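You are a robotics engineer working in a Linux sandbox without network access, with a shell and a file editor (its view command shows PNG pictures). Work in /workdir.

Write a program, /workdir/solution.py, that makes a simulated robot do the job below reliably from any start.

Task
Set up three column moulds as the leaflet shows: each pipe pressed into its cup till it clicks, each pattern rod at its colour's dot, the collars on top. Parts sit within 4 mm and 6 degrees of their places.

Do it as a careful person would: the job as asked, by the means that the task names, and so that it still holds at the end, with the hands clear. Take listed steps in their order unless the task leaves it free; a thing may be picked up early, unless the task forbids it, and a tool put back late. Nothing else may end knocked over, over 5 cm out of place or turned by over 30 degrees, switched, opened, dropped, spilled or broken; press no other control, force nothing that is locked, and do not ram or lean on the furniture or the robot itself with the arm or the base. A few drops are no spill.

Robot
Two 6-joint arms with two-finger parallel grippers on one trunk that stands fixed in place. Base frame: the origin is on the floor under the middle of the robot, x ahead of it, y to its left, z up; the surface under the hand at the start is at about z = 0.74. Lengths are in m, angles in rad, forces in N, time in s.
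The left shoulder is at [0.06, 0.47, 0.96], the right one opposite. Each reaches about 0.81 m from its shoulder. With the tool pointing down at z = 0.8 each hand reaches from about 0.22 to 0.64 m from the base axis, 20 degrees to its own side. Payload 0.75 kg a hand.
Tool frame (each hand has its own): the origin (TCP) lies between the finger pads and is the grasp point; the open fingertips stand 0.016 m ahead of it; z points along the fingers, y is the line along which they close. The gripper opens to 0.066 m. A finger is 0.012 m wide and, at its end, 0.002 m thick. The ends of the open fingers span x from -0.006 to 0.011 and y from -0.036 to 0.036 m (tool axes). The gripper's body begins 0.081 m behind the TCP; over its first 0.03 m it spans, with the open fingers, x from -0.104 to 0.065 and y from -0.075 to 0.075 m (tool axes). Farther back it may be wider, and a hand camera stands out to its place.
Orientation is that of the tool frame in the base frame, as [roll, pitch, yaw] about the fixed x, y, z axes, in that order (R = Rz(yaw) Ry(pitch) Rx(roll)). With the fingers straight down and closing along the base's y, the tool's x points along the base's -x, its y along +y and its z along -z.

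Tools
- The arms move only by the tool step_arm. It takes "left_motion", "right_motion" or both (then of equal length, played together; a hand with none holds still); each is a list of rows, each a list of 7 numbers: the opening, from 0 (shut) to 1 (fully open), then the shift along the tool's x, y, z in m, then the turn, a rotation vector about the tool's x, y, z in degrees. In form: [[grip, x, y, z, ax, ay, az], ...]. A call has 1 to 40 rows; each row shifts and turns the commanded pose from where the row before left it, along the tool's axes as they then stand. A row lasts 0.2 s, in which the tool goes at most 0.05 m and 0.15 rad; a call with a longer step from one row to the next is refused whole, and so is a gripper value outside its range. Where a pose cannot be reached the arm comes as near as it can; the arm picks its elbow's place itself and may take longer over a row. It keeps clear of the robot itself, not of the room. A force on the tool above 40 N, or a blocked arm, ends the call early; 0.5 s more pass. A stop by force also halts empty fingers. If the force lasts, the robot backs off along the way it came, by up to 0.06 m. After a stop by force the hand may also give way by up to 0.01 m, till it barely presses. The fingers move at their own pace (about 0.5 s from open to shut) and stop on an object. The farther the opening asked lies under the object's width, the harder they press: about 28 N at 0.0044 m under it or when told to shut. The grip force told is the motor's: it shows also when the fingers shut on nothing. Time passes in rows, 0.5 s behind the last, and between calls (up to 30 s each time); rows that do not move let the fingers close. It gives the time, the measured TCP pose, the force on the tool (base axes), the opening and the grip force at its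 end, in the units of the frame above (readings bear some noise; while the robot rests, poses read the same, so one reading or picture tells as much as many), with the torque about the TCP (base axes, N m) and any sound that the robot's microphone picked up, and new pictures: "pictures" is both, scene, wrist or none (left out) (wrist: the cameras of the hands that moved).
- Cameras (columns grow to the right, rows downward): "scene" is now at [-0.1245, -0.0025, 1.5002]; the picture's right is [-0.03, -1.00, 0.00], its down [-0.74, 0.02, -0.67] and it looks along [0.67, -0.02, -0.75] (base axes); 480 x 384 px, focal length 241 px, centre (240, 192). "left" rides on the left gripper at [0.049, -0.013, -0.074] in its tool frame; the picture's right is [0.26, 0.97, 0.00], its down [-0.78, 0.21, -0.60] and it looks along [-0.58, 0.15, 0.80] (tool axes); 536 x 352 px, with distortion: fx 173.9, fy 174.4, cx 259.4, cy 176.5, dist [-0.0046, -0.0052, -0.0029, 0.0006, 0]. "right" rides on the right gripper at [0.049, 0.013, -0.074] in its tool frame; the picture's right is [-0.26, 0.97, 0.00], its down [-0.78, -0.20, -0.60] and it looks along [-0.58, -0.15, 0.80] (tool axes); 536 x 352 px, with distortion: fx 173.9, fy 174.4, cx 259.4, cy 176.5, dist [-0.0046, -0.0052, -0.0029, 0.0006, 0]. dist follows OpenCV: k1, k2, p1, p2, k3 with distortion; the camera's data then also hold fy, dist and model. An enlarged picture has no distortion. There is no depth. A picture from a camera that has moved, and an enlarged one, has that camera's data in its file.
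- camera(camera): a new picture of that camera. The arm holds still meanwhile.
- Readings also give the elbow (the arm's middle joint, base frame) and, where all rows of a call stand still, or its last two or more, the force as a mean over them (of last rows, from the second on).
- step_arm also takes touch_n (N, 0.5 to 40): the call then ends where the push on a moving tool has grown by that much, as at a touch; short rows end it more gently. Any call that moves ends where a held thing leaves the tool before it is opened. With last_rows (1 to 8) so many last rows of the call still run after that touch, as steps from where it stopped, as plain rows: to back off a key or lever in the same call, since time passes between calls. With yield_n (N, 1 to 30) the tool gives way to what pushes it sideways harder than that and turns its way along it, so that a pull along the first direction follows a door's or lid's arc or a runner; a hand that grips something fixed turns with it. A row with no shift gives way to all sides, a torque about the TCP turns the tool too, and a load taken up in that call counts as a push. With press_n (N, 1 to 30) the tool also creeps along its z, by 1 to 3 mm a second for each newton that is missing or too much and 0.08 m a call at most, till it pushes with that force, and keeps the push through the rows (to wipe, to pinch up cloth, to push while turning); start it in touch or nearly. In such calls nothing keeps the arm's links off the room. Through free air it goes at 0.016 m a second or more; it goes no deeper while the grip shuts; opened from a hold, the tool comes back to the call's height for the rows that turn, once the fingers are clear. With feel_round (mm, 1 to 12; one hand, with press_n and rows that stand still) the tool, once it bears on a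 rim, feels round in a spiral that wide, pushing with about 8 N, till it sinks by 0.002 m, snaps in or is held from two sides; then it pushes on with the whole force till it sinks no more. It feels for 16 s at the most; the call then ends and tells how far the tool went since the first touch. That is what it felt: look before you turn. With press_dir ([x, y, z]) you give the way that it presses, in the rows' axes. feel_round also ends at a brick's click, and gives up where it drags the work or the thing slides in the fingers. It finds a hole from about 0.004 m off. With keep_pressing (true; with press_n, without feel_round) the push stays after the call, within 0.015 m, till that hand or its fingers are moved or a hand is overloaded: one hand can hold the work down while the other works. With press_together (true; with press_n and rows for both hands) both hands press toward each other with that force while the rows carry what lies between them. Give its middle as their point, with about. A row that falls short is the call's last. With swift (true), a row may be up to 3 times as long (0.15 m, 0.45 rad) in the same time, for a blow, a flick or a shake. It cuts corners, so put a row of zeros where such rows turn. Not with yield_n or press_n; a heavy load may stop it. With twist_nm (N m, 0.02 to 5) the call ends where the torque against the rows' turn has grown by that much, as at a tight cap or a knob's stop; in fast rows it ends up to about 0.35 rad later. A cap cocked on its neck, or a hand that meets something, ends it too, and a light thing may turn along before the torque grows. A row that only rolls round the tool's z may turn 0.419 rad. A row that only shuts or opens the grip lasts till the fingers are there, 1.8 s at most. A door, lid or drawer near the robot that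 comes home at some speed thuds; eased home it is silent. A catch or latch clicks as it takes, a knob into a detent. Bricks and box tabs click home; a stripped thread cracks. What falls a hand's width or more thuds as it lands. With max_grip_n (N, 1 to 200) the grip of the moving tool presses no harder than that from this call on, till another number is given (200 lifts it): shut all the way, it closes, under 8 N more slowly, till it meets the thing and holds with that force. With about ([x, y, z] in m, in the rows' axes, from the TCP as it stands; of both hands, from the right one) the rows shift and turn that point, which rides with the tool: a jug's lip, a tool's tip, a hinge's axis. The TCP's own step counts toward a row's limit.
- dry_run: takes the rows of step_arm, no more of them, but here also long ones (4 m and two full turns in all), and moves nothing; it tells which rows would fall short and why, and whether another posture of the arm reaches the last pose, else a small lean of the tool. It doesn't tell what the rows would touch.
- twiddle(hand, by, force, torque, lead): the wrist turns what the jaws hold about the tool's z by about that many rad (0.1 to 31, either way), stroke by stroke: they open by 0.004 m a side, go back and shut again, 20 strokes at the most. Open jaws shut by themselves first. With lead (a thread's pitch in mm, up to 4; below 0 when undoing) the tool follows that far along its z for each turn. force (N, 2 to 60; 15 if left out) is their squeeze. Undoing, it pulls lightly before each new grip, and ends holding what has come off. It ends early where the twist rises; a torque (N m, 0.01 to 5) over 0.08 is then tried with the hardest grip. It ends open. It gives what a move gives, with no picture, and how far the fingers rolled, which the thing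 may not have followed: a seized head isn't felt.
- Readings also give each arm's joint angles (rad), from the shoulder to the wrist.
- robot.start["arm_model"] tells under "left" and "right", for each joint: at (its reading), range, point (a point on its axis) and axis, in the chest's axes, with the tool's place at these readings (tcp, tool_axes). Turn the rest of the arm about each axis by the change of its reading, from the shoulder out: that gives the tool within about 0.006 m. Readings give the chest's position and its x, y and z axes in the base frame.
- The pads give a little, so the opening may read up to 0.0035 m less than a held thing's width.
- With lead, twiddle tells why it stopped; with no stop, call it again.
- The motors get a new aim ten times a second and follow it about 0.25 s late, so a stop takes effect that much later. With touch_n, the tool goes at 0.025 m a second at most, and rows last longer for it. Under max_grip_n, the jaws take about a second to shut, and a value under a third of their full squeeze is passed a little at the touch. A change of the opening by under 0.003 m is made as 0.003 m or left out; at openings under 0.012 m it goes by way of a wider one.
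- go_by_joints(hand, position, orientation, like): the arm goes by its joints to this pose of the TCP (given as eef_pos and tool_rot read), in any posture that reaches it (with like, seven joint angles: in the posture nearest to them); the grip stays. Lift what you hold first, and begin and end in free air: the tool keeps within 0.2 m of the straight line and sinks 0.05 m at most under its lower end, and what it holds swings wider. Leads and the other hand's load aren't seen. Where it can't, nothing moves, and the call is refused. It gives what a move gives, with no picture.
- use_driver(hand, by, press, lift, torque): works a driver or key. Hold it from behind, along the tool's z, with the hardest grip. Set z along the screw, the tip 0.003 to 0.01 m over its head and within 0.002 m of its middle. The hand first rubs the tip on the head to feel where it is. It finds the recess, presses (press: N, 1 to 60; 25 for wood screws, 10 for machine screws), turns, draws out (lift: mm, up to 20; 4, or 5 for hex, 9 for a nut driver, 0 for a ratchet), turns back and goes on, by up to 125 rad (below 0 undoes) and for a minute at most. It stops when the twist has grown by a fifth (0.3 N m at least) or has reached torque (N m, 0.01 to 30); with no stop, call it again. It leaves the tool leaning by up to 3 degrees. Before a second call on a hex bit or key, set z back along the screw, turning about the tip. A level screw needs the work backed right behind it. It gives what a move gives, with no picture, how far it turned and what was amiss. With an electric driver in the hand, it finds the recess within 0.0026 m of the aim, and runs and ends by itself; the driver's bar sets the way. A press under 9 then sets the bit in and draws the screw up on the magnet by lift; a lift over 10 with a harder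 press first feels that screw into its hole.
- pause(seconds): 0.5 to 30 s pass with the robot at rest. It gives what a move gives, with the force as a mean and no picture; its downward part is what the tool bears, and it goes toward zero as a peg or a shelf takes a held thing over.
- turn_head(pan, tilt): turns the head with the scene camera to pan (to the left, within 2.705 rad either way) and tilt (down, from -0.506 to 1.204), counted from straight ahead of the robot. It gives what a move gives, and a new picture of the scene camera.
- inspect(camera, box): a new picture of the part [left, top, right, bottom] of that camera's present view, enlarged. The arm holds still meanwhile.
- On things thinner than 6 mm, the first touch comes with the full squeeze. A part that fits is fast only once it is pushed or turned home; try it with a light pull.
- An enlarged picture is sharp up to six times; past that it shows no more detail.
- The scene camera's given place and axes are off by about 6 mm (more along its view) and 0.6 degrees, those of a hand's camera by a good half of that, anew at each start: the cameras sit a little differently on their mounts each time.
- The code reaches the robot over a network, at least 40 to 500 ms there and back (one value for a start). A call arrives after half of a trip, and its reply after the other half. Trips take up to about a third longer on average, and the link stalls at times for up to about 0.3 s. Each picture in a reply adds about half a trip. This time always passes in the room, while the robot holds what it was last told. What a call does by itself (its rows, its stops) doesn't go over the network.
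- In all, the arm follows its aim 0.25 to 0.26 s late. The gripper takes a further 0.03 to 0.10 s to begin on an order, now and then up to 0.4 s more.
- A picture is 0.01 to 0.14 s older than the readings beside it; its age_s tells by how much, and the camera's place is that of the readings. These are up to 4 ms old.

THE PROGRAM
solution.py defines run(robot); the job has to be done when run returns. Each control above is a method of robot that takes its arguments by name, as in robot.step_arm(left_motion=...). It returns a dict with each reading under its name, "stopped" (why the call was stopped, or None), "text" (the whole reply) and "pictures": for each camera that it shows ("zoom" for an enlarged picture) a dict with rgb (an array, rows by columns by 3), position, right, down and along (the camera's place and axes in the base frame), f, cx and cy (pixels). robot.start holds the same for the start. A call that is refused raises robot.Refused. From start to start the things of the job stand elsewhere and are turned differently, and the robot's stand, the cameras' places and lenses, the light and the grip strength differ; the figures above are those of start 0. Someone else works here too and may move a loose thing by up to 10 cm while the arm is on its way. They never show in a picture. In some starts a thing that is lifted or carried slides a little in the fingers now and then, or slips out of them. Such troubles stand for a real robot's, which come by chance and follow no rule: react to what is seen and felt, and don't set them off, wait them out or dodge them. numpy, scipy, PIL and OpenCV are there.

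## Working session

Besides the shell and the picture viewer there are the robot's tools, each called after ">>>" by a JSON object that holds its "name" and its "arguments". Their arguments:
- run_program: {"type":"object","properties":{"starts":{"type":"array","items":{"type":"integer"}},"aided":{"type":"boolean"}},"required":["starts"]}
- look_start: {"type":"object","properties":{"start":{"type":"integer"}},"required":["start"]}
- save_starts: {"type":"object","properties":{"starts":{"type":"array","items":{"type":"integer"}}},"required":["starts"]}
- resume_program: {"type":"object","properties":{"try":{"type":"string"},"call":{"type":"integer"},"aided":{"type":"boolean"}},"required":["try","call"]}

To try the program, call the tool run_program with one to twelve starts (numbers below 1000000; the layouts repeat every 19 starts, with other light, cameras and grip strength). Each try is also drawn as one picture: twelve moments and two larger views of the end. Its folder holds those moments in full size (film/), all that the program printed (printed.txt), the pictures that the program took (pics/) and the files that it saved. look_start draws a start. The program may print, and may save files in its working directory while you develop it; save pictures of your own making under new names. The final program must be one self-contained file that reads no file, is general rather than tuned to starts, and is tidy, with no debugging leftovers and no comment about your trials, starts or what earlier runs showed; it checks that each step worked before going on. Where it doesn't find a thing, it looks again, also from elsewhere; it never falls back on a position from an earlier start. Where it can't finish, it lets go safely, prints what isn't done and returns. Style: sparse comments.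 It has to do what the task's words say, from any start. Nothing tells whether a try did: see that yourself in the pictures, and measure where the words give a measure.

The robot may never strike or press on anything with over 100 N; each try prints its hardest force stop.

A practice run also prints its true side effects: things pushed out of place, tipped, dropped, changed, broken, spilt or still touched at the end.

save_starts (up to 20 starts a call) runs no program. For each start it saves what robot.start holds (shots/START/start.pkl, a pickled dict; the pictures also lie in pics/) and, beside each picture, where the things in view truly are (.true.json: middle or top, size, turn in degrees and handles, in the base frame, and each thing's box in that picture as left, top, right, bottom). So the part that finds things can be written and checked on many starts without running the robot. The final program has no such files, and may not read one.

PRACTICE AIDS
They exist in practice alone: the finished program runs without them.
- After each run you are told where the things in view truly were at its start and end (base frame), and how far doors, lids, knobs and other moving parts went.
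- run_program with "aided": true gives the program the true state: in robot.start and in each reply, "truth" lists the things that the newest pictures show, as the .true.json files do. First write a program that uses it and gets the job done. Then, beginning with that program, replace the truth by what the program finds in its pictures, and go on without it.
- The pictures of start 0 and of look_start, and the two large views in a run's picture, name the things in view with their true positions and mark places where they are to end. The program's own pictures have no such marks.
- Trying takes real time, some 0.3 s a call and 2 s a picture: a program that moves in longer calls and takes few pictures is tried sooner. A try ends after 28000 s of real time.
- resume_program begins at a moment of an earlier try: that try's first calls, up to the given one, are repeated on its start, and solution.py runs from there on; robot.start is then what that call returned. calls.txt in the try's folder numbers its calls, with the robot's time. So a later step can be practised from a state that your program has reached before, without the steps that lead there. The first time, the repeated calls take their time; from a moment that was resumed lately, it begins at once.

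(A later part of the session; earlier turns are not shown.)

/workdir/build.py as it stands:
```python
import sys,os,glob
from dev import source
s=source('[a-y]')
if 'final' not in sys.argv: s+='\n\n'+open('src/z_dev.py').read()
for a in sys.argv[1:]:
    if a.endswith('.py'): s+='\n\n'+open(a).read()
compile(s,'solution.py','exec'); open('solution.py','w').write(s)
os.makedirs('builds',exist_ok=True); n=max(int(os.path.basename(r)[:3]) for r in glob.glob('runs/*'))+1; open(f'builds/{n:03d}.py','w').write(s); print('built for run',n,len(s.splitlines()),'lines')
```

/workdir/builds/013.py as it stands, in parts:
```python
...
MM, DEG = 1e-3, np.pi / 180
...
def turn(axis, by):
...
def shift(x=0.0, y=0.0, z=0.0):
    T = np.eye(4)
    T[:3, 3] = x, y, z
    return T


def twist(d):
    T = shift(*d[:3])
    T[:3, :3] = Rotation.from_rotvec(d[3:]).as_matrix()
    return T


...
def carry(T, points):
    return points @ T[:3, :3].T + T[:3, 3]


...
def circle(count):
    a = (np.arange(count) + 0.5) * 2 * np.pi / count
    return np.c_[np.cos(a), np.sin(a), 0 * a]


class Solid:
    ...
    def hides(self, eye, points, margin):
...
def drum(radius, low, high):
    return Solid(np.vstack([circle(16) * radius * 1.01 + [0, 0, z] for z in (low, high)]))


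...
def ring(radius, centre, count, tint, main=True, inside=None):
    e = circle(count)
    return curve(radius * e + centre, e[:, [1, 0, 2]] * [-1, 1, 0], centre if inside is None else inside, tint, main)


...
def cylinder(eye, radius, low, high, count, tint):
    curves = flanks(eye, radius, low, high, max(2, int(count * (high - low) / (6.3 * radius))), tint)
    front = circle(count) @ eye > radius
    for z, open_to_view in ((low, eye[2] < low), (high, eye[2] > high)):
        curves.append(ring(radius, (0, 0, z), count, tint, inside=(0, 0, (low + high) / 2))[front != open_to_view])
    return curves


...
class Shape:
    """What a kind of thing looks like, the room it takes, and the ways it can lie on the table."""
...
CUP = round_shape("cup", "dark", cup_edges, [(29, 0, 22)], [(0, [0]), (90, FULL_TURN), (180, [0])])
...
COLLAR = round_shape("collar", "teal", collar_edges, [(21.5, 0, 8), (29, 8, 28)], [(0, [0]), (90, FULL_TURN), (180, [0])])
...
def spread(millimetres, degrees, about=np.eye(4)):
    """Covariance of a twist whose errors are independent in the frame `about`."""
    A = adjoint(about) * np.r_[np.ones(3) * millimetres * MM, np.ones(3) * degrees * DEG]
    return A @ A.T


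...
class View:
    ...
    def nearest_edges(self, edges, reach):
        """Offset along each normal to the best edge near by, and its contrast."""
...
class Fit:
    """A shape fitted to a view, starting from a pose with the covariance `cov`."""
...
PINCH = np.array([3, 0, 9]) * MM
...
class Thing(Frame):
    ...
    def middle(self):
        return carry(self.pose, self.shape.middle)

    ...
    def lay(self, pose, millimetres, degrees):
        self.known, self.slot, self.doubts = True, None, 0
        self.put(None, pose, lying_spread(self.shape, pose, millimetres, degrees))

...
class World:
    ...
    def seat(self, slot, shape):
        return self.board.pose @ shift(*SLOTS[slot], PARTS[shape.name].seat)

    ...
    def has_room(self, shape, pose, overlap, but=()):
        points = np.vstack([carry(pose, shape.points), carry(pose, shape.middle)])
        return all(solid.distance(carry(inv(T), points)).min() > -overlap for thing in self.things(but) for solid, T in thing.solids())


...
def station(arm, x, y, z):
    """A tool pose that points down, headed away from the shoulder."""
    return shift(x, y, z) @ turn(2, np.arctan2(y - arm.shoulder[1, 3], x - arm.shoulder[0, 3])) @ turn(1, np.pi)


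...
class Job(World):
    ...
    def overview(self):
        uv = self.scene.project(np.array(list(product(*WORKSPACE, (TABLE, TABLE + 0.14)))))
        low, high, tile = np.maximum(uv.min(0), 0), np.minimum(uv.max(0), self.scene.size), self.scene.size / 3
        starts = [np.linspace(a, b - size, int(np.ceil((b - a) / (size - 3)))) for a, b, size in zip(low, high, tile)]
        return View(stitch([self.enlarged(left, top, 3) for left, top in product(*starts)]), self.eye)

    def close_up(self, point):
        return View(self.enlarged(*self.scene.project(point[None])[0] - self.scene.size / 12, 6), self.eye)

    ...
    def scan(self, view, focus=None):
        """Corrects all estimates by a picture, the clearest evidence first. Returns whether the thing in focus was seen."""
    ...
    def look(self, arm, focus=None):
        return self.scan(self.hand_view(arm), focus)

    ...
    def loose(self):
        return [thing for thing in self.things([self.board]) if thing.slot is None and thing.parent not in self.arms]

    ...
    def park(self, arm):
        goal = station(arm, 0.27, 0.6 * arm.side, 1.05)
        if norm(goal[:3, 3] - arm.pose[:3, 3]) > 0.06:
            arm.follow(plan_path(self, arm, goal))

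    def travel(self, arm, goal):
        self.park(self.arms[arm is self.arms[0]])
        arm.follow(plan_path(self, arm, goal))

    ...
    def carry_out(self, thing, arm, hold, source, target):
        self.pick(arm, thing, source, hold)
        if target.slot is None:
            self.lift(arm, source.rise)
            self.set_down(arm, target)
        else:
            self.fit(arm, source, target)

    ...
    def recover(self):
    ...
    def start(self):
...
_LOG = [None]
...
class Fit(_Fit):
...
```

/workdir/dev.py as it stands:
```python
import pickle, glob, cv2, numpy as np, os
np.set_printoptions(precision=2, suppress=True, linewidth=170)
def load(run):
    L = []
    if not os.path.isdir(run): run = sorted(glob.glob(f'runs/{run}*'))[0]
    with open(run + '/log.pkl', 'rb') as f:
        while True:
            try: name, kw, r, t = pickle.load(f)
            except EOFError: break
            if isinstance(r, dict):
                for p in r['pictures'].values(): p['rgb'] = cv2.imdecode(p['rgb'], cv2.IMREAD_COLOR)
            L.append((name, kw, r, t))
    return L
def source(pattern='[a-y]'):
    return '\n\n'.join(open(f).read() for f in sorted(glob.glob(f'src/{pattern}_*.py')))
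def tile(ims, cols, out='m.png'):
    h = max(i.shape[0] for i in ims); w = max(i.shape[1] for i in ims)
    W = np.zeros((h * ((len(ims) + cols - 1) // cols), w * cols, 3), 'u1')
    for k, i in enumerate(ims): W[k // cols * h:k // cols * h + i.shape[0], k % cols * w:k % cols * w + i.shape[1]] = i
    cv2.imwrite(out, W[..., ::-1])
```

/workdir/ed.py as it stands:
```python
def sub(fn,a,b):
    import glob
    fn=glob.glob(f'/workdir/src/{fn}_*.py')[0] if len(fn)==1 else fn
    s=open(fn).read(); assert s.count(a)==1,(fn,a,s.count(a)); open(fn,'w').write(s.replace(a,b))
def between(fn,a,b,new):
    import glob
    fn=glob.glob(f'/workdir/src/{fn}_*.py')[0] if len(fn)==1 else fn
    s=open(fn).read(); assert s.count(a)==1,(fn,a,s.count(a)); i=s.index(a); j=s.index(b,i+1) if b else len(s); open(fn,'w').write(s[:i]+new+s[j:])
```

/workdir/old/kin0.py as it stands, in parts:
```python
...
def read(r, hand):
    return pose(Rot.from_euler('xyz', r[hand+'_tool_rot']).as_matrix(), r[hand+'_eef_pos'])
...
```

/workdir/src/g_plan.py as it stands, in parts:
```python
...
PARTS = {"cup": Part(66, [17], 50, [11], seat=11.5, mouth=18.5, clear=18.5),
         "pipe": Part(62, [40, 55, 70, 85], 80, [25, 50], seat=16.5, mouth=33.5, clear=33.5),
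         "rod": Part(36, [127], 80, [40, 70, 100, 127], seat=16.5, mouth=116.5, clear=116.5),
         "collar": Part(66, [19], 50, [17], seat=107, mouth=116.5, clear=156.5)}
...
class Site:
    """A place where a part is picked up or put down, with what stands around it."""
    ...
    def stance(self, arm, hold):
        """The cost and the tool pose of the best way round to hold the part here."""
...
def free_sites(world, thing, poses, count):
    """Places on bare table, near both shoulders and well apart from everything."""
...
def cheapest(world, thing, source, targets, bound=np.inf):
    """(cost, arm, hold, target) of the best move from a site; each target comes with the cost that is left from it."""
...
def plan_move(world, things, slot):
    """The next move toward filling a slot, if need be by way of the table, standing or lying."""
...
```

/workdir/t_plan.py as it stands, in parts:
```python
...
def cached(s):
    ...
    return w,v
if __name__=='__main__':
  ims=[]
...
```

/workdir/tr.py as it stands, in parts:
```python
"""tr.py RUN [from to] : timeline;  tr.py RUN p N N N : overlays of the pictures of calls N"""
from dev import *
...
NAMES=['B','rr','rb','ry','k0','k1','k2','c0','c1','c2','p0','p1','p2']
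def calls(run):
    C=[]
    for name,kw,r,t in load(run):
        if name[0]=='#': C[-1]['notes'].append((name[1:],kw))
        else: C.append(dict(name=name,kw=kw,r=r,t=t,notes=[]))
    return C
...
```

```bash
cd /workdir && OMP_NUM_THREADS=1 python3 rep.py 013 | cut -c1-260
```

```text
== 013_start14 439Traceback (most recent call last):
  File "/workdir/rep.py", line 29, in <module>
    line+=' %s%.1f@%.0f'%({'bring':'B','line_up':'g','lower':'D'}[F[0]['stack'][-2]],norm(p[:2]),p[2])+('' if all(k['r'] for k in H) else '!' if any(k['r'] is False for k in H) else '?')
                          ~~~~~~~~~~~~~~~~~~~~~~~~~~~~~~~~~~~~~~~^^^^^^^^^^^^^^^^^^^
KeyError: 'lift'
```

```bash
cd /workdir && sed -i "s/{'bring':'B','line_up':'g','lower':'D'}\[F\[0\]\['stack'\]\[-2\]\]/{'bring':'B','line_up':'g','lower':'D'}.get(F[0]['stack'][-2],'L')/" rep.py && OMP_NUM_THREADS=1 python3 rep.py 013 | cut -c1-260
```

```text
== 013_start14 439
press 12! | 12 16! | 12 16! |  picks 14
== 013_start15 525
126 STOP in row 4 (left hand): the held thing left the tool;  c2  tcp(0.377 0.248 0.804) -> [0.517, 0.068, 0.763] tilt 0
172 STOP in row 4 (left hand): the held thing left the tool;  p1  tcp(0.412 0.370 0.806) -> [0.41, 0.369, 0.765] tilt 90
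247 heard thud
247 STOP in row 9 (right hand): the held thing left the tool; p2  tcp(0.341 -0.107 1.012) -> [0.324, -0.114, 0.79] tilt 180
456 STOP in row 10 (right hand): the held thing left the tool k0  tcp(0.321 -0.061 0.821) -> [0.321, -0.059, 0.754] tilt 0
press 12 16! | 12 16! | 12 16! |  picks 19
== 013_start16 529
172 STOP in row 5 (left hand): the held thing left the tool;  p1  tcp(0.450 0.260 0.876) -> [0.438, 0.257, 0.765] tilt 90
397 STOP in row 6 (right hand): the held thing left the tool; k2  tcp(0.621 -0.288 0.898) -> [0.624, -0.288, 0.754] tilt 0
press 12 16! | 12 16! | 12 16! |  picks 17
== 013_start17 469
press 12 16! | 12 16! | 12 16! |  picks 17
```

```bash
cd /workdir && export OMP_NUM_THREADS=1; python3 tr.py 013_start15 238 262 | cut -c1-230; python3 - <<'E'
from tr import *
for s in (14,15,16,17):
    C=calls(f'013_start{s}'); out=[]
    for n,c in enumerate(C):
        for m,k in c['notes']:
            if m=='follow' and k['stack'][-2:]==['bring','travel']:
                h=k['arm']; rows=np.array(c['kw'][h+'_motion']); T=k['T0'].copy(); zs=[]
                for r in rows: T=T@twist(np.r_[r[1:4],r[4:]*DEG]); zs.append(T[2,3])
                out.append('%d:%d>%d>%d'%(n,(k['T0'][2,3]-.74)/MM,(max(zs)-.74)/MM,(k['Twant'][2,3]-.74)/MM))
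    print(s,' '.join(out))
E
```

```text
238 r rows19 op61.9 F(-1 -3 -0) pick>travel move(58.9 492.1 -157.0) miss(-1.6 1.1 0.5)
239    c B+ | k0+ q1.00 s1.00 !0.7 (-94.6 -218.9 -0.8) tilt(0.2 -0.1)
240 r rows4 op61.9 F(0 -0 1) reach>glide move(1.8 -1.3 -27.5) miss(0.5 0.6 0.6)
241    c B+ | k0+ q1.00 s1.00 !0.5 (-94.5 -218.9 -0.8) tilt(0.2 -0.1)
242 r rows5 op61.9 F(1 1 1) reach>glide move(-0.2 -0.7 -31.2) miss(0.7 0.5 -0.8)
243    c B+ | 
244 r rows3 op48.3 F(1 1 3)
245 r rows4 op48.3 F(-1 -0 -2) lift>glide move(0.0 0.1 25.1) miss(0.9 -1.3 0.1)
246    c B+ | p2+ q0.93 s0.90 !1.2 (-194.8 -91.9 23.7) tilt(-0.2 -0.2) hold(17.4 -0.0 90.8)(-10.0 0.0)
247 r rows24 op0.0 F(2 1 0) STOP stopped in row 9 (right hand): the held thing left the tool; [heard: thud]
248 go_by_joints
249 r rows3 op0.0 F(-1 -1 -1)
250 go_by_joints
251 r rows18 op0.0 F(2 -1 0) hunt>park move(-75.9 -494.2 36.4) miss(-0.1 -1.0 -1.0)
257    i B+ | 
258 r rows18 op61.9 F(-1 -2 -0) pick>travel move(61.3 489.0 -156.8) miss(-1.9 -1.2 -0.4)
259    c B+ | k0+ q1.00 s1.00 !0.5 (-94.5 -218.9 -0.9) tilt(0.3 -0.1)
260 r rows4 op61.9 F(-0 1 1) reach>glide move(2.3 0.9 -26.9) miss(1.5 -0.5 0.1)
261    c B+ | k0+ q1.00 s1.00 !0.6 (-94.5 -218.9 -0.9) tilt(0.3 -0.1)
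262 r rows5 op61.9 F(0 0 1) reach>glide move(-1.4 0.8 -30.3) miss(1.2 -0.1 -1.0)
14 26:49>79>65 49:51>112>67 72:47>110>67 98:51>143>100 126:54>145>81 147:117>233>148 180:57>212>113 201:117>233>151 229:160>287>275 264:158>276>272 298:161>296>274 341:51>229>206 385:50>228>206 421:50>50>207Traceback (most recent call last):
  File "<stdin>", line 7, in <module>
KeyError: 'right_motion'
```

```bash
cd /workdir && cp -r src src_v13 && cat > x_flip.py <<'E'
def _work(self):
    self.start()
    for shape in (COLLAR, CUP):
        thing = min([t for t in self.loose() if t.shape is shape], key=lambda t: norm(t.middle[:2] - [0.35, -0.2]))
        for rest in (1, 2):
            try:
                poses = [turn(2, a * DEG) @ shape.rests[rest][0] for a in range(0, 360, (360, 30, 360)[rest])]
                source = Site(self, thing, thing.pose)
                targets = [(0, s) for s in free_sites(self, thing, poses, 4)]
                if rest == 1:
                    nxt = [(0, s) for s in free_sites(self, thing, shape.rests[2], 4)]
                    targets = [(cheapest(self, thing, s, nxt)[0], s) for _, s in targets]
                cost, arm, hold, target = cheapest(self, thing, source, targets)
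                print(shape.name, rest, round(cost, 1), arm.name, hold[:3, 2].round(2), _LOG[0]._n)
                self.carry_out(thing, arm, hold, source, target)
                self.look(arm); self.park(arm); self.scan(self.close_up(thing.middle)); self.overview()
                self.travel(arm, station(arm, thing.middle[0] - 0.05, thing.middle[1], 0.9)); self.look(arm); print(_LOG[0]._n)
            except Setback as why:
                print('setback', why); self.recover(); break
    for arm in self.arms: self.park(arm)
Job.work = _work
E
python3 build.py x_flip.py
```

```text
built for run 14 1496 lines
```

>>> {"name": "run_program", "arguments": {"starts": [3,18], "aided": true}}

```text
start 3: the program ran to its end; ended at 34 s after 16 calls; force stops 0; side effects: none; picture: runs/014_start3/film.png
truly, at the start (base frame, m): end cup middle [0.374, -0.123, 0.751], turned -85.0 degrees; red pattern rod middle [0.521, -0.357, 0.81], turned 32.0 degrees; pouring collar middle [0.305, -0.434, 0.754], turned 133.0 degrees; end cup middle [0.41, -0.033, 0.751], turned 76.0 degrees; blue pattern rod middle [0.652, -0.333, 0.81], turned -128.0 degrees; pouring collar middle [0.476, -0.446, 0.754], turned 175.0 degrees; end cup middle [0.637, -0.128, 0.751], turned -141.0 degrees; yellow pattern rod middle [0.388, -0.313, 0.81], turned -123.0 degrees; pouring collar middle [0.637, -0.445, 0.754], turned -141.0 degrees; mould pipe middle [0.336, 0.135, 0.765], turned 31.0 degrees; mould pipe middle [0.555, 0.046, 0.79], turned -100.0 degrees; mould pipe middle [0.634, 0.073, 0.79], turned -91.0 degrees
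truly, at the end (base frame, m): end cup middle [0.374, -0.123, 0.751], turned -85.0 degrees; red pattern rod middle [0.521, -0.357, 0.81], turned 32.0 degrees; pouring collar middle [0.305, -0.434, 0.754], turned 133.0 degrees; end cup middle [0.41, -0.033, 0.751], turned 76.0 degrees; blue pattern rod middle [0.652, -0.333, 0.81], turned -128.0 degrees; pouring collar middle [0.476, -0.446, 0.754], turned 175.0 degrees; end cup middle [0.637, -0.128, 0.751], turned -141.0 degrees; yellow pattern rod middle [0.388, -0.313, 0.81], turned -123.0 degrees; pouring collar middle [0.637, -0.445, 0.754], turned -141.0 degrees; mould pipe middle [0.336, 0.135, 0.765], turned 31.0 degrees; mould pipe middle [0.555, 0.046, 0.79], turned -100.0 degrees; mould pipe middle [0.634, 0.073, 0.79], turned -91.0 degrees; rose lip balm middle [0.372, -0.604, 0.776], turned -90.0 degrees; honey lip balm middle [0.418, -0.604, 0.776], turned -40.0 degrees; mint lip balm middle [0.464, -0.604, 0.776], turned 10.0 degrees; brass letter holder middle [0.453, 0.4, 0.76], turned -90.0 degrees
Traceback (most recent call last):
  File "solution.py", line 1472, in run
    try: _run(_Log(robot))
         ~~~~^^^^^^^^^^^^^
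  File "solution.py", line 1421, in run
    Job(robot).work()
    ~~~~~~~~~~~~~~~^^
  File "solution.py", line 1487, in _work
    targets = [(cheapest(self, thing, s, nxt)[0], s) for _, s in targets]
                ~~~~~~~~^^^^^^^^^^^^^^^^^^^^^
  File "solution.py", line 1012, in cheapest
    for arm, hold in product(world.arms, holds_of(thing.shape, spare)):
                                         ~~~~~~~~^^^^^^^^^^^^^^^^^^^^
  File "solution.py", line 920, in holds_of
    for height, tilt in part.holds + part.spare_holds * spare]
                                     ~~~~~~~~~~~~~~~~~^~~~~~~
TypeError: can't multiply sequence by non-int of type 'numpy.bool'

start 18: the program ran to its end; ended at 35 s after 16 calls; force stops 0; side effects: none; picture: runs/014_start18/film.png
truly, at the start (base frame, m): end cup middle [0.291, 0.01, 0.751], turned 31.0 degrees; red pattern rod middle [0.486, -0.227, 0.81], turned 16.0 degrees; pouring collar middle [0.318, -0.247, 0.754], turned -89.0 degrees; end cup middle [0.403, 0.082, 0.751], turned -87.0 degrees; blue pattern rod middle [0.573, -0.21, 0.81], turned -64.0 degrees; pouring collar middle [0.551, -0.328, 0.754], turned -95.0 degrees; end cup middle [0.639, 0.072, 0.751], turned -162.0 degrees; yellow pattern rod middle [0.386, -0.159, 0.81], turned -164.0 degrees; pouring collar middle [0.66, -0.244, 0.754], turned -98.0 degrees; mould pipe middle [0.359, 0.223, 0.765], turned -73.0 degrees; mould pipe middle [0.535, 0.308, 0.79], turned -73.0 degrees; mould pipe middle [0.705, 0.267, 0.765], turned 63.0 degrees; rose lip balm middle [0.372, -0.454, 0.776], turned -90.0 degrees; honey lip balm middle [0.418, -0.454, 0.776], turned -40.0 degrees; mint lip balm middle [0.464, -0.454, 0.776],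 turned 10.0 degrees
truly, at the end (base frame, m): end cup middle [0.291, 0.01, 0.751], turned 31.0 degrees; red pattern rod middle [0.486, -0.227, 0.81], turned 16.0 degrees; pouring collar middle [0.318, -0.247, 0.754], turned -89.0 degrees; end cup middle [0.403, 0.082, 0.751], turned -87.0 degrees; blue pattern rod middle [0.573, -0.21, 0.81], turned -64.0 degrees; pouring collar middle [0.551, -0.328, 0.754], turned -95.0 degrees; end cup middle [0.639, 0.072, 0.751], turned -162.0 degrees; yellow pattern rod middle [0.386, -0.159, 0.81], turned -164.0 degrees; pouring collar middle [0.66, -0.244, 0.754], turned -98.0 degrees; mould pipe middle [0.359, 0.223, 0.765], turned -73.0 degrees; mould pipe middle [0.535, 0.308, 0.79], turned -73.0 degrees; mould pipe middle [0.705, 0.267, 0.765], turned 63.0 degrees; brass letter holder middle [0.453, 0.55, 0.76], turned -90.0 degrees; rose lip balm middle [0.372, -0.454, 0.776], turned -90.0 degrees; honey lip balm middle [0.418, -0.454, 0.776], turned -40.0 degrees; mint lip balm middle [0.464, -0.454, 0.776], turned 10.0 degrees
Traceback (most recent call last):
  File "solution.py", line 1472, in run
    try: _run(_Log(robot))
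         ~~~~^^^^^^^^^^^^^
  File "solution.py", line 1421, in run
    Job(robot).work()
    ~~~~~~~~~~~~~~~^^
  File "solution.py", line 1487, in _work
    targets = [(cheapest(self, thing, s, nxt)[0], s) for _, s in targets]
                ~~~~~~~~^^^^^^^^^^^^^^^^^^^^^
  File "solution.py", line 1012, in cheapest
    for arm, hold in product(world.arms, holds_of(thing.shape, spare)):
                                         ~~~~~~~~^^^^^^^^^^^^^^^^^^^^
  File "solution.py", line 920, in holds_of
    for height, tilt in part.holds + part.spare_holds * spare]
                                     ~~~~~~~~~~~~~~~~~^~~~~~~
TypeError: can't multiply sequence by non-int of type 'numpy.bool'
```

```bash
cd /workdir && python3 - <<'E'
from ed import *
sub('g',"part.holds + part.spare_holds * spare]","part.holds + (part.spare_holds if spare else [])]")
E
cat > t_relay.py <<'E'
from t_plan import *
rng=np.random.default_rng(int(sys.argv[1]))
def chain(w,t,slot):
    out=[]
    for tries in range(4):
        t0=time.time(); m=plan_move(w,[t],slot)
        if m is None: out.append('NONE t%.0f'%(time.time()-t0)); break
        t,arm,hold,src,dst=m; fin=dst.slot is not None
        out.append('%s:%s t%d h%d %.1f/%.1f (%.0fs)'%('slot' if fin else 'z%.1f'%dst.pose[2,2],arm.name[0],round(np.degrees(np.arctan2(hold[0,2],-hold[2,2]))),carry(hold,PINCH)[2]/MM+.5,src.stance(arm,hold)[0],dst.stance(arm,hold)[0],time.time()-t0))
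        t.lay(dst.pose,2,2); t.moves+=1
        if fin: break
    return ' | '.join(out)
if __name__=='__main__':
  for k in range(int(sys.argv[2])):
    s=rng.integers(19); w,v=cached(s); name,rest=[('collar',2),('collar',1),('rod',1),('rod',1),('cup',2),('pipe',1)][k%6]; slot=rng.integers(3)
    for nm in list(PARTS)[:list(PARTS).index(name)]:
        for j in range(3):
            t=[t for t in w.parts if t.shape.name==nm and t.slot is None and (nm!='rod' or t.shape.tint==w.dots[j])][0]; t.lay(w.seat(j,t.shape),1,1); t.slot=j
    t=[t for t in w.parts if t.shape.name==name and (name!='rod' or t.shape.tint==w.dots[slot])][0]; t.moves=1
    while True:
        xy=(t.middle[:2]-w.board.middle[:2])*rng.uniform()+w.board.middle[:2]+rng.normal(size=2)*0.05
        pose=shift(*xy)@turn(2,rng.uniform(0,6.28))@t.shape.rests[rest][0]
        if w.has_room(t.shape,pose,0,[t]): break
    t.lay(pose,2,2); rel=inv(w.board.pose)@pose
    print(s,name,rest,'slot',slot,(carry(rel,t.shape.middle)[:2]/MM).round(),'head',round(np.degrees(np.arctan2(rel[1,2],rel[0,2]))),chain(w,t,slot),flush=True)
E
export OMP_NUM_THREADS=1; (timeout 500 python3 t_relay.py 1 12 > o1.txt 2>&1 & timeout 500 python3 t_relay.py 2 12 > o2.txt 2>&1; wait); cat o1.txt o2.txt | cut -c1-250
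```

```text
8 collar 2 slot 1 [ -77. -314.] head 169 z0.0:r t-135 h17 0.5/0.6 (6s) | z1.0:l t50 h19 0.4/0.4 (1s) | slot:r t20 h19 0.0/0.0 (0s)
16 collar 1 slot 1 [ -35. -193.] head 10 z0.0:r t90 h17 0.3/0.0 (8s) | slot:r t50 h19 0.2/0.3 (0s)
16 rod 1 slot 2 [  42. -174.] head 170 z1.0:r t90 h100 3.5/1.0 (2s) | slot:r t20 h127 0.1/0.0 (0s)
11 rod 1 slot 0 [  83. -216.] head -38 z1.0:r t75 h70 0.2/0.7 (1s) | slot:r t20 h127 0.0/0.1 (0s)
15 cup 2 slot 1 [117. 105.] head -179 z0.0:l t-135 h11 2.7/1.4 (8s) | slot:r t50 h17 0.7/0.4 (0s)
12 pipe 1 slot 0 [-121.  131.] head 137 slot:r t50 h40 0.2/0.4 (0s)
0 collar 2 slot 2 [ -93. -111.] head 180 z0.0:r t150 h17 0.5/1.4 (7s) | slot:r t50 h19 0.1/0.4 (0s)
1 collar 1 slot 2 [  91. -207.] head 135 z1.0:r t-45 h17 3.7/2.3 (1s) | slot:r t10 h19 0.1/0.1 (0s)
1 rod 1 slot 1 [  64. -180.] head 175 z1.0:r t90 h100 2.9/0.9 (2s) | slot:r t30 h127 0.1/0.5 (0s)
10 rod 1 slot 0 [  17. -303.] head -135 z1.0:r t-60 h70 0.8/0.3 (2s) | slot:r t0 h127 0.0/0.0 (0s)
15 cup 2 slot 2 [120.  38.] head -179 NONE t8
16 pipe 1 slot 1 [110. 114.] head -90 slot:l t50 h70 0.8/0.3 (0s)
15 collar 2 slot 0 [ -47. -188.] head -179 z0.0:r t150 h17 0.2/1.3 (9s) | slot:l t50 h19 0.4/0.3 (0s)
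15 collar 1 slot 2 [-79. -44.] head -176 slot:r t50 h19 0.3/0.4 (0s)
13 rod 1 slot 2 [-158.  -61.] head 169 z1.0:r t-60 h70 0.7/0.3 (2s) | slot:r t0 h127 0.0/0.0 (0s)
10 rod 1 slot 2 [  -7. -165.] head -10 z1.0:r t75 h127 2.6/0.6 (1s) | slot:r t0 h127 0.0/0.0 (0s)
14 cup 2 slot 1 [ 14. 185.] head -179 z0.0:l t-135 h11 1.5/1.6 (9s) | slot:r t50 h17 0.7/0.6 (0s)
9 pipe 1 slot 0 [111. 329.] head 161 slot:l t70 h40 0.9/0.6 (1s)
4 collar 2 slot 0 [-85. -85.] head 176 z0.0:r t-135 h17 0.6/1.4 (9s) | slot:l t50 h19 0.7/0.3 (0s)
8 collar 1 slot 2 [117.   0.] head -83 NONE t6
13 rod 1 slot 0 [ 152. -221.] head -9 z-0.1:r t105 h40 1.3/0.0 (20s) | z1.0:l t-60 h70 0.2/0.3 (2s) | slot:r t20 h127 0.0/0.0 (0s)
15 rod 1 slot 1 [129. -31.] head -163 NONE t27
11 cup 2 slot 2 [126.  58.] head -170 NONE t6
15 pipe 1 slot 2 [136. 139.] head 31 z1.0:l t70 h70 0.8/0.6 (2s) | slot:r t10 h85 0.0/0.0 (0s)
```

```bash
cd /workdir && python3 build.py x_flip.py
```

```text
built for run 15 1496 lines
```

>>> {"name": "run_program", "arguments": {"starts": [3,18], "aided": true}}

```text
start 3: the program ran to its end; ended at 252 s after 155 calls; force stops 0; side effects: none; picture: runs/015_start3/film.png
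truly, at the start (base frame, m): end cup middle [0.374, -0.123, 0.751], turned -85.0 degrees; red pattern rod middle [0.521, -0.357, 0.81], turned 32.0 degrees; pouring collar middle [0.305, -0.434, 0.754], turned 133.0 degrees; end cup middle [0.41, -0.033, 0.751], turned 76.0 degrees; blue pattern rod middle [0.652, -0.333, 0.81], turned -128.0 degrees; pouring collar middle [0.476, -0.446, 0.754], turned 175.0 degrees; end cup middle [0.637, -0.128, 0.751], turned -141.0 degrees; yellow pattern rod middle [0.388, -0.313, 0.81], turned -123.0 degrees; pouring collar middle [0.637, -0.445, 0.754], turned -141.0 degrees; mould pipe middle [0.336, 0.135, 0.765], turned 31.0 degrees; mould pipe middle [0.555, 0.046, 0.79], turned -100.0 degrees; mould pipe middle [0.634, 0.073, 0.79], turned -91.0 degrees
truly, at the end (base frame, m): end cup middle [0.288, -0.122, 0.751], turned -48.0 degrees; red pattern rod middle [0.521, -0.357, 0.81], turned 32.0 degrees; pouring collar middle [0.435, 0.191, 0.754], turned 7.0 degrees; end cup middle [0.41, -0.033, 0.751], turned 76.0 degrees; blue pattern rod middle [0.652, -0.333, 0.81], turned -128.0 degrees; pouring collar middle [0.476, -0.446, 0.754], turned 175.0 degrees; end cup middle [0.637, -0.128, 0.751], turned -141.0 degrees; yellow pattern rod middle [0.388, -0.313, 0.81], turned -123.0 degrees; pouring collar middle [0.637, -0.445, 0.754], turned -141.0 degrees; mould pipe middle [0.336, 0.135, 0.765], turned 31.0 degrees; mould pipe middle [0.555, 0.046, 0.79], turned -100.0 degrees; mould pipe middle [0.634, 0.073, 0.79], turned -91.0 degrees; rose lip balm middle [0.372, -0.604, 0.776], turned -90.0 degrees; honey lip balm middle [0.372, -0.65, 0.776], turned -90.0 degrees; mint lip balm middle [0.372, -0.696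, 0.776], turned -40.0 degrees; honey lip balm middle [0.418, -0.604, 0.776], turned -40.0 degrees
collar 1 4.7 right [ 0.77  0.   -0.64] 16
49
collar 2 2.4 left [-0.71  0.    0.71] 49
87
cup 1 2.8 left [ 0.77  0.   -0.64] 87
122
cup 2 1.5 left [-0.71  0.    0.71] 122
154

start 18: the program ran to its end; ended at 209 s after 104 calls; force stops 0; side effects: none; picture: runs/015_start18/film.png
truly, at the start (base frame, m): end cup middle [0.291, 0.01, 0.751], turned 31.0 degrees; red pattern rod middle [0.486, -0.227, 0.81], turned 16.0 degrees; pouring collar middle [0.318, -0.247, 0.754], turned -89.0 degrees; end cup middle [0.403, 0.082, 0.751], turned -87.0 degrees; blue pattern rod middle [0.573, -0.21, 0.81], turned -64.0 degrees; pouring collar middle [0.551, -0.328, 0.754], turned -95.0 degrees; end cup middle [0.639, 0.072, 0.751], turned -162.0 degrees; yellow pattern rod middle [0.386, -0.159, 0.81], turned -164.0 degrees; pouring collar middle [0.66, -0.244, 0.754], turned -98.0 degrees; mould pipe middle [0.359, 0.223, 0.765], turned -73.0 degrees; mould pipe middle [0.535, 0.308, 0.79], turned -73.0 degrees; mould pipe middle [0.705, 0.267, 0.765], turned 63.0 degrees; rose lip balm middle [0.372, -0.454, 0.776], turned -90.0 degrees; honey lip balm middle [0.418, -0.454, 0.776], turned -40.0 degrees; mint lip balm middle [0.464, -0.454, 0.776], turned 10.0 degrees
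truly, at the end (base frame, m): end cup middle [0.405, -0.009, 0.751], turned 125.0 degrees; red pattern rod middle [0.486, -0.227, 0.81], turned 16.0 degrees; pouring collar middle [0.34, 0.014, 0.754], turned 117.0 degrees; end cup middle [0.403, 0.082, 0.751], turned -87.0 degrees; blue pattern rod middle [0.573, -0.21, 0.81], turned -64.0 degrees; pouring collar middle [0.551, -0.328, 0.754], turned -95.0 degrees; end cup middle [0.639, 0.072, 0.751], turned -162.0 degrees; yellow pattern rod middle [0.386, -0.159, 0.81], turned -164.0 degrees; pouring collar middle [0.66, -0.244, 0.754], turned -98.0 degrees; mould pipe middle [0.359, 0.223, 0.765], turned -73.0 degrees; mould pipe middle [0.535, 0.308, 0.79], turned -73.0 degrees; mould pipe middle [0.705, 0.267, 0.765], turned 63.0 degrees; mint lip balm middle [0.372, -0.546, 0.776], turned -40.0 degrees; honey lip balm middle [0.372, -0.5, 0.776], turned -90.0 degrees; rose lip balm middle [0.418, -0.546, 0.776], turned -40.0 degrees; rose lip balm middle [0.372, -0.454, 0.776], turned -90.0 degrees
collar 1 3.8 right [ 0.77  0.   -0.64] 16
setback the right arm was stopped: stopped in row 7 (right hand): the held thing left the tool; the commanded pose is now the measured one
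cup 1 3.3 right [ 0.77  0.   -0.64] 36
69
cup 2 0.9 right [-0.71  0.    0.71] 69
103
```

```bash
cd /workdir && cat > crop.py <<'E'
"""crop.py RUN idx n n n ... : crops round thing idx in the pictures of calls n"""
from tr import *
def crop(c,i,size=240,dots=False,text=''):
    p=list(c['r']['pictures'].values())[0]; K=[k for m,k in c['notes'] if m=='track' and k['i']==i and tuple(k['size'])==p['rgb'].shape[1::-1]]
    if not K: return None
    k=K[-1]; lo,hi=k['uv'].min(0),k['uv'].max(0); mid=(lo+hi)/2; s=size/(1.5*max(hi-lo)); M=np.c_[np.eye(2)*s,size/2-s*mid]
    im=cv2.warpAffine(p['rgb'],M,(size,size),flags=cv2.INTER_CUBIC)
    if dots:
        for u,o in zip(k['uv'],k['found']): cv2.circle(im,tuple(((u*s+M[:,2])*16).astype(int)),13,(0,255,0) if o else (255,0,255),-1,cv2.LINE_AA,4)
    cv2.putText(im,text+' q%.2f'%k['q'],(3,14),0,0.45,(255,255,0),1,cv2.LINE_AA); return im
if __name__=='__main__':
    C=calls(sys.argv[1]); ims=[]
    for a in sys.argv[2:]:
        i,ns=a.split(':')
        for n in ns.split(','):
            im=crop(C[int(n)],NAMES.index(i),text=n)
            if im is not None: ims.append(im)
    tile(ims,6)
E
export OMP_NUM_THREADS=1; python3 tr.py 015_start3 16 154 | grep -v "^[0-9]* [lr] rows" | cut -c1-120 | awk '{print $1,$2,$4,$5,$6,$7,$8,$9}' | tr '\n' ';' | cut -c1-3000
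```

```text
16 c |     ;18 c k0+ q1.00 s0.95 !2.8 (-212.6 -265.3;20 c      ;22 c      ;24 c      ;27 c k0+ q0.78 s0.86 !0.8 (-210.9 -265.6;29 c k0+ q0.67 s0.85 !0.9 (-225.7 42.4;30 i k0X | k0X q0.42 s0.76 !1.8;32 c k0+ q0.65 s0.85 !0.6 (-229.8 48.1;33 i B? | k0X q0.43 s0.77 !2.3;35 c | k0X q0.46 s0.86 !0.4 (-229.5;37 c | c1+ q0.89 s0.49 !0.8 (-143.4;39 c |     ;41 i |     ;49 c |     ;52 c B? | k0X q0.54 s1.00 !0.9;53 i ry+ q1.00 s0.29 !0.2 (-129.3 -144.0;55 c |     ;56 i k0+ q0.76 s0.69 !0.5 (-228.8 49.0;58 c | c1+ q1.00 s0.29 !1.1 (-143.4;59 i | ry+ q0.97 s0.29 !0.2 (-129.3;61 c | c1+ q1.00 s0.31 !0.7 (-143.4;62 i | k0+ q0.71 s0.65 !0.4 (-228.8;65 c | k0X q0.51 s0.83 !1.0 (-228.1;67 c k0+ q0.57 s0.83 !0.2 (-81.3 364.9;68 i k0+ q1.00 s0.71 !0.7 (-79.1 367.3;70 c | k0X q0.50 s0.82 !2.4 (-80.4;71 i k0+ q1.00 s0.72 !0.9 (-80.3 364.0;73 c | k0X q0.37 s0.81 !2.6 (-80.4;75 c | p0+ q0.97 s0.33 !0.2 (-155.8;77 c B? |    ;79 i      ;87 c |     ;89 c | c0+ q0.98 s1.00 !0.7 (-106.9;91 c |     ;93 c | c0+ q0.92 s1.00 !3.0 (-106.7;95 c | c0+ q0.91 s1.00 !0.3 (-106.6;97 c |     ;100 c | c1+ q0.94 s0.83 !1.4 (-141.5;102 c c1+ q0.95 s0.83 !0.7 (-90.4 238.4;103 i      ;105 c c1+ q0.91 s0.83 !0.4 (-89.6 237.5;106 i      ;108 c c1+ q0.91 s0.83 !0.4 (-89.2 237.4;110 c c0+ q0.96 s1.00 !1.3 (-106.7 137.4;112 c |     ;114 i c1X |    ;122 c |     ;124 c | c0+ q0.95 s1.00 !0.6 (-106.7;126 c | c0+ q1.00 s1.00 !0.6 (-106.7;128 c c0+ q1.00 s0.82 !0.5 (-106.8 137.3;131 c | c1+ q0.87 s0.86 !0.6 (-80.5;134 c | c1+ q0.87 s0.86 !0.2 (-228.6;135 i c1+ q0.92 s0.68 !1.4 (-229.3 46.4;137 c | c1+ q0.81 s0.86 !0.2 (-230.4;138 i c1+ q0.92 s0.65 !1.2 (-230.5 48.6;140 c | c1+ q0.87 s0.86 !0.4 (-229.5;142 c | c1+ q0.85 s1.00 !1.5 (-229.5;144 c B+ |    ;146 i      ;154 c |     ;
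```

```bash
cd /workdir && export OMP_NUM_THREADS=1; python3 crop.py 015_start3 k0:16,18,22,27,29,30,39,41,49,52,55,56,59,67,68,77,79,87 c1:89,93,102,112,114,122,124,134,135,144,146,154
```

```text
(no output)
```

View /workdir/m.png

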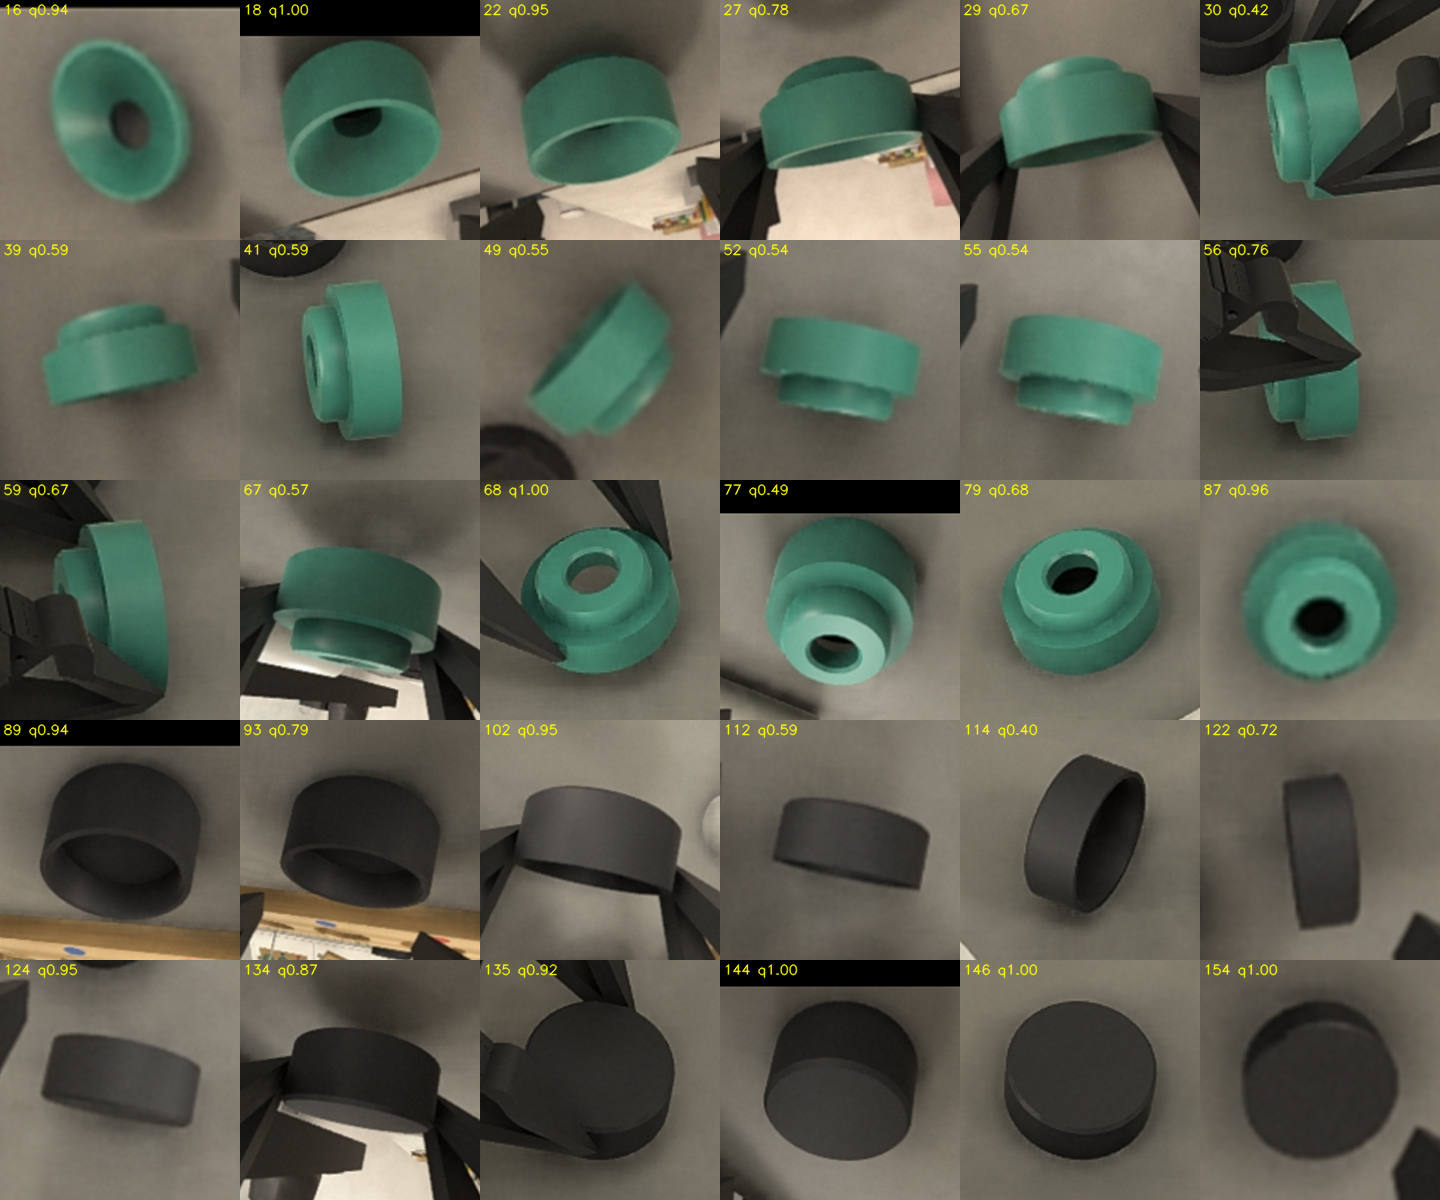

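```bash
cd /workdir && cat > t_col.py <<'E'
from tr import *
import types
exec(source('[a-g]'))
def mk(rs,zs,rh,z0,z1):
    sol=[drum(rs*MM,0,8*MM),drum(29*MM,8*MM,28*MM)]
    def edges(eye):
        wide,spigot=np.vstack(cylinder(eye,29*MM,8*MM,28*MM,64,'teal')),np.vstack(cylinder(eye,rs*MM,zs*MM,8*MM,48,'teal'))
        out=[rows[~o.hides(eye,2*rows[:,:3]-eye,0)] for rows,o in ((wide,sol[0]),(spigot,sol[1]))]
        for z,other in ((z0*MM,z1*MM),(z1*MM,z0*MM)):
            rows=ring(rh*MM,(0,0,z),32,'teal').copy(); rows[:,9:12]*=-1
            th=lambda l: norm((eye+(rows[:,:3]-eye)*(l-eye[2])/(z-eye[2]))[:,:2],axis=1)
            out.append(rows[(th(other)<rh*MM)&(th(28*MM)<26*MM)])
        return out
    return Shape('collar','teal',edges,sol,COLLAR.points)
D=[]
for run,step in (('015_start3',1),('013_start14',3),('013_start17',3)):
    for n,c in list(enumerate(calls(run))):
        if c['name'] not in('camera','inspect'): continue
        p=list(c['r']['pictures'].values())[0]
        last={k['i']:k for m,k in c['notes'] if m=='track' and 4<=k['i']<=6 and k['share']>0.8 and tuple(k['size'])==p['rgb'].shape[1::-1] and np.ptp(k['uv'],axis=0).max()>50}
        for k in last.values():
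            if run[:3]=='015' and k['i']==4 or n%step==0 and run[:3]!='015' and k['slot'] is None: D.append((run,n,View(p,types.SimpleNamespace(pose=k['cam'])),k['pose']))
print(len(D))
sh=mk(21.3,0,9.8,0,9); R={}
for run,n,v,pose in D:
    F=Fit(v,sh,pose,spread(2,2,shift(z=.014)),[])
    if F.share==0: continue
    P=F.edges.points; r=norm(P[:,:2],axis=1); off,con=v.nearest_edges(F.edges,3); mm=(off)/F.edges.scale/MM; eye=inv(F.edges.relative)[:3,3]
    for name,sel in (('wide top',(r>.028)&(P[:,2]>.0279)),('wide bot',(r>.028)&(P[:,2]<.0081)),('wide fl',(r>.028)&(P[:,2]>.0081)&(P[:,2]<.0279)),('sp bot',(r>.02)&(r<.023)&(P[:,2]<1e-4)),('sp fl',(r>.02)&(r<.023)&(P[:,2]>1e-4)),('h0',(r<.011)&(P[:,2]<1e-3)),('h9',(r<.011)&(P[:,2]>1e-3))):
        if sel.any(): R.setdefault((name,eye[2]>0.014),[]).append((F.found[sel].mean(),np.median(F.miss[sel]/F.edges.scale[sel]/MM),np.median(con[sel])))
    R.setdefault(('q',eye[2]>0.014),[]).append((F.quality,0,0))
for k,v in sorted(R.items()): v=np.array(v); print(k,len(v),'found %.2f miss %.2f+-%.2f con %.0f'%(v[:,0].mean(),np.median(v[:,1]),v[:,1].std(),np.median(v[:,2])))
E
OMP_NUM_THREADS=1 python3 t_col.py
```

```text
81
('h0', np.False_) 5 found 0.93 miss 0.15+-0.16 con 14
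('h0', np.True_) 26 found 0.13 miss 0.47+-0.60 con 4
('h9', np.False_) 4 found 0.79 miss 0.08+-0.25 con 6
('h9', np.True_) 19 found 0.80 miss 0.01+-0.21 con 9
('q', np.False_) 15 found 0.78 miss 0.00+-0.00 con 0
('q', np.True_) 66 found 0.86 miss 0.00+-0.00 con 0
('sp bot', np.False_) 11 found 0.85 miss -0.04+-0.04 con 9
('sp bot', np.True_) 46 found 0.84 miss -0.08+-0.22 con 10
('sp fl', np.False_) 10 found 0.93 miss 0.14+-0.07 con 9
('sp fl', np.True_) 5 found 0.50 miss -0.30+-0.51 con 4
('wide bot', np.False_) 15 found 0.32 miss -0.82+-0.66 con 6
('wide bot', np.True_) 66 found 0.93 miss -0.09+-0.28 con 10
('wide fl', np.False_) 15 found 0.81 miss 0.06+-0.07 con 8
('wide fl', np.True_) 66 found 0.86 miss -0.01+-0.21 con 10
('wide top', np.False_) 15 found 0.95 miss -0.02+-0.12 con 10
('wide top', np.True_) 66 found 0.94 miss -0.07+-0.11 con 13
```

```bash
cd /workdir && python3 - <<'E'
s=open('t_col.py').read()
s=s.replace("cylinder(eye,29*MM,8*MM,28*MM,64,'teal')","cylinder(eye,29*MM,9*MM,28*MM,64,'teal')").replace("zs*MM,8*MM,48","zs*MM,9*MM,48").replace("P[:,2]<.0081","P[:,2]<.0091").replace("P[:,2]>.0081","P[:,2]>.0091").replace("drum(rs*MM,0,8*MM),drum(29*MM,8*MM,28*MM)","drum(rs*MM,0,9*MM),drum(29*MM,9*MM,28*MM)")
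s=s.replace("for z,other in ((z0*MM,z1*MM),(z1*MM,z0*MM)):","for z,other in [((z0*MM,z1*MM),(z1*MM,z0*MM))[int(eye[2]>0)]]:").replace("rows[(th(other)<rh*MM)&(th(28*MM)<26*MM)]","rows[(th(28*MM)<26*MM)|(eye[2]<0)]")
s=s.replace("('h0',(r<.011)&(P[:,2]<1e-3)),('h9',(r<.011)&(P[:,2]>1e-3))","('hnear',(r<.011)&(P[:,:2]@eye[:2]>0)),('hfar',(r<.011)&(P[:,:2]@eye[:2]<0))")
open('t_col.py','w').write(s)
E
OMP_NUM_THREADS=1 python3 t_col.py
```

```text
81
('hfar', np.False_) 15 found 0.27 miss -1.11+-0.56 con 2
('hfar', np.True_) 47 found 0.53 miss 0.34+-0.27 con 5
('hnear', np.False_) 15 found 0.40 miss -0.02+-0.64 con 8
('hnear', np.True_) 37 found 0.89 miss -0.08+-0.14 con 8
('q', np.False_) 15 found 0.69 miss 0.00+-0.00 con 0
('q', np.True_) 66 found 0.86 miss 0.00+-0.00 con 0
('sp bot', np.False_) 13 found 0.89 miss -0.01+-0.04 con 10
('sp bot', np.True_) 47 found 0.80 miss -0.40+-0.30 con 10
('sp fl', np.False_) 10 found 0.93 miss 0.15+-0.09 con 8
('sp fl', np.True_) 7 found 0.61 miss 0.19+-0.53 con 4
('wide bot', np.False_) 15 found 0.48 miss -0.55+-0.36 con 7
('wide bot', np.True_) 66 found 0.95 miss 0.01+-0.16 con 10
('wide fl', np.False_) 15 found 0.81 miss 0.04+-0.08 con 9
('wide fl', np.True_) 66 found 0.88 miss -0.04+-0.20 con 10
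('wide top', np.False_) 15 found 0.95 miss -0.01+-0.09 con 11
('wide top', np.True_) 66 found 0.95 miss -0.06+-0.06 con 13
```

```bash
cd /workdir && python3 - <<'E'
s=open('t_col.py').read()
s=s.replace("9*MM","9.8*MM").replace(".0091",".0099").replace("rows[(th(28*MM)<26*MM)|(eye[2]<0)]","rows[(th(28*MM)<26*MM)&(th(other)<rh*MM)]").replace("mk(21.3,0,9.8,0,9)","mk(21.3,0.5,9.8,0,9)")
open('t_col.py','w').write(s)
E
OMP_NUM_THREADS=1 python3 t_col.py
```

```text
81
('hnear', np.False_) 5 found 0.65 miss 0.13+-0.56 con 14
('hnear', np.True_) 19 found 0.78 miss -0.02+-0.22 con 9
('q', np.False_) 15 found 0.79 miss 0.00+-0.00 con 0
('q', np.True_) 66 found 0.82 miss 0.00+-0.00 con 0
('sp fl', np.False_) 12 found 0.91 miss 0.06+-0.05 con 10
('sp fl', np.True_) 46 found 0.86 miss -0.14+-0.31 con 10
('wide bot', np.False_) 15 found 0.58 miss -0.33+-0.24 con 7
('wide bot', np.True_) 66 found 0.85 miss -0.12+-0.21 con 9
('wide fl', np.False_) 15 found 0.71 miss -0.15+-0.20 con 10
('wide fl', np.True_) 66 found 0.61 miss -0.20+-0.45 con 10
('wide top', np.False_) 15 found 0.90 miss -0.01+-0.14 con 11
('wide top', np.True_) 66 found 0.87 miss -0.03+-0.17 con 13
```

```bash
cd /workdir && sed -i 's/29\.8\*MM/29*MM/g' t_col.py && OMP_NUM_THREADS=1 python3 t_col.py
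```

```text
81
('hnear', np.False_) 5 found 0.98 miss 0.13+-0.06 con 13
('hnear', np.True_) 23 found 0.78 miss -0.22+-0.21 con 9
('q', np.False_) 15 found 0.86 miss 0.00+-0.00 con 0
('q', np.True_) 66 found 0.91 miss 0.00+-0.00 con 0
('sp fl', np.False_) 13 found 0.91 miss 0.01+-0.05 con 10
('sp fl', np.True_) 47 found 0.80 miss -0.41+-0.25 con 10
('wide bot', np.False_) 15 found 0.67 miss -0.16+-0.22 con 7
('wide bot', np.True_) 66 found 0.97 miss 0.03+-0.12 con 10
('wide fl', np.False_) 15 found 0.82 miss 0.00+-0.07 con 9
('wide fl', np.True_) 66 found 0.90 miss -0.11+-0.18 con 10
('wide top', np.False_) 15 found 0.95 miss -0.01+-0.05 con 11
('wide top', np.True_) 66 found 0.95 miss -0.01+-0.04 con 13
```

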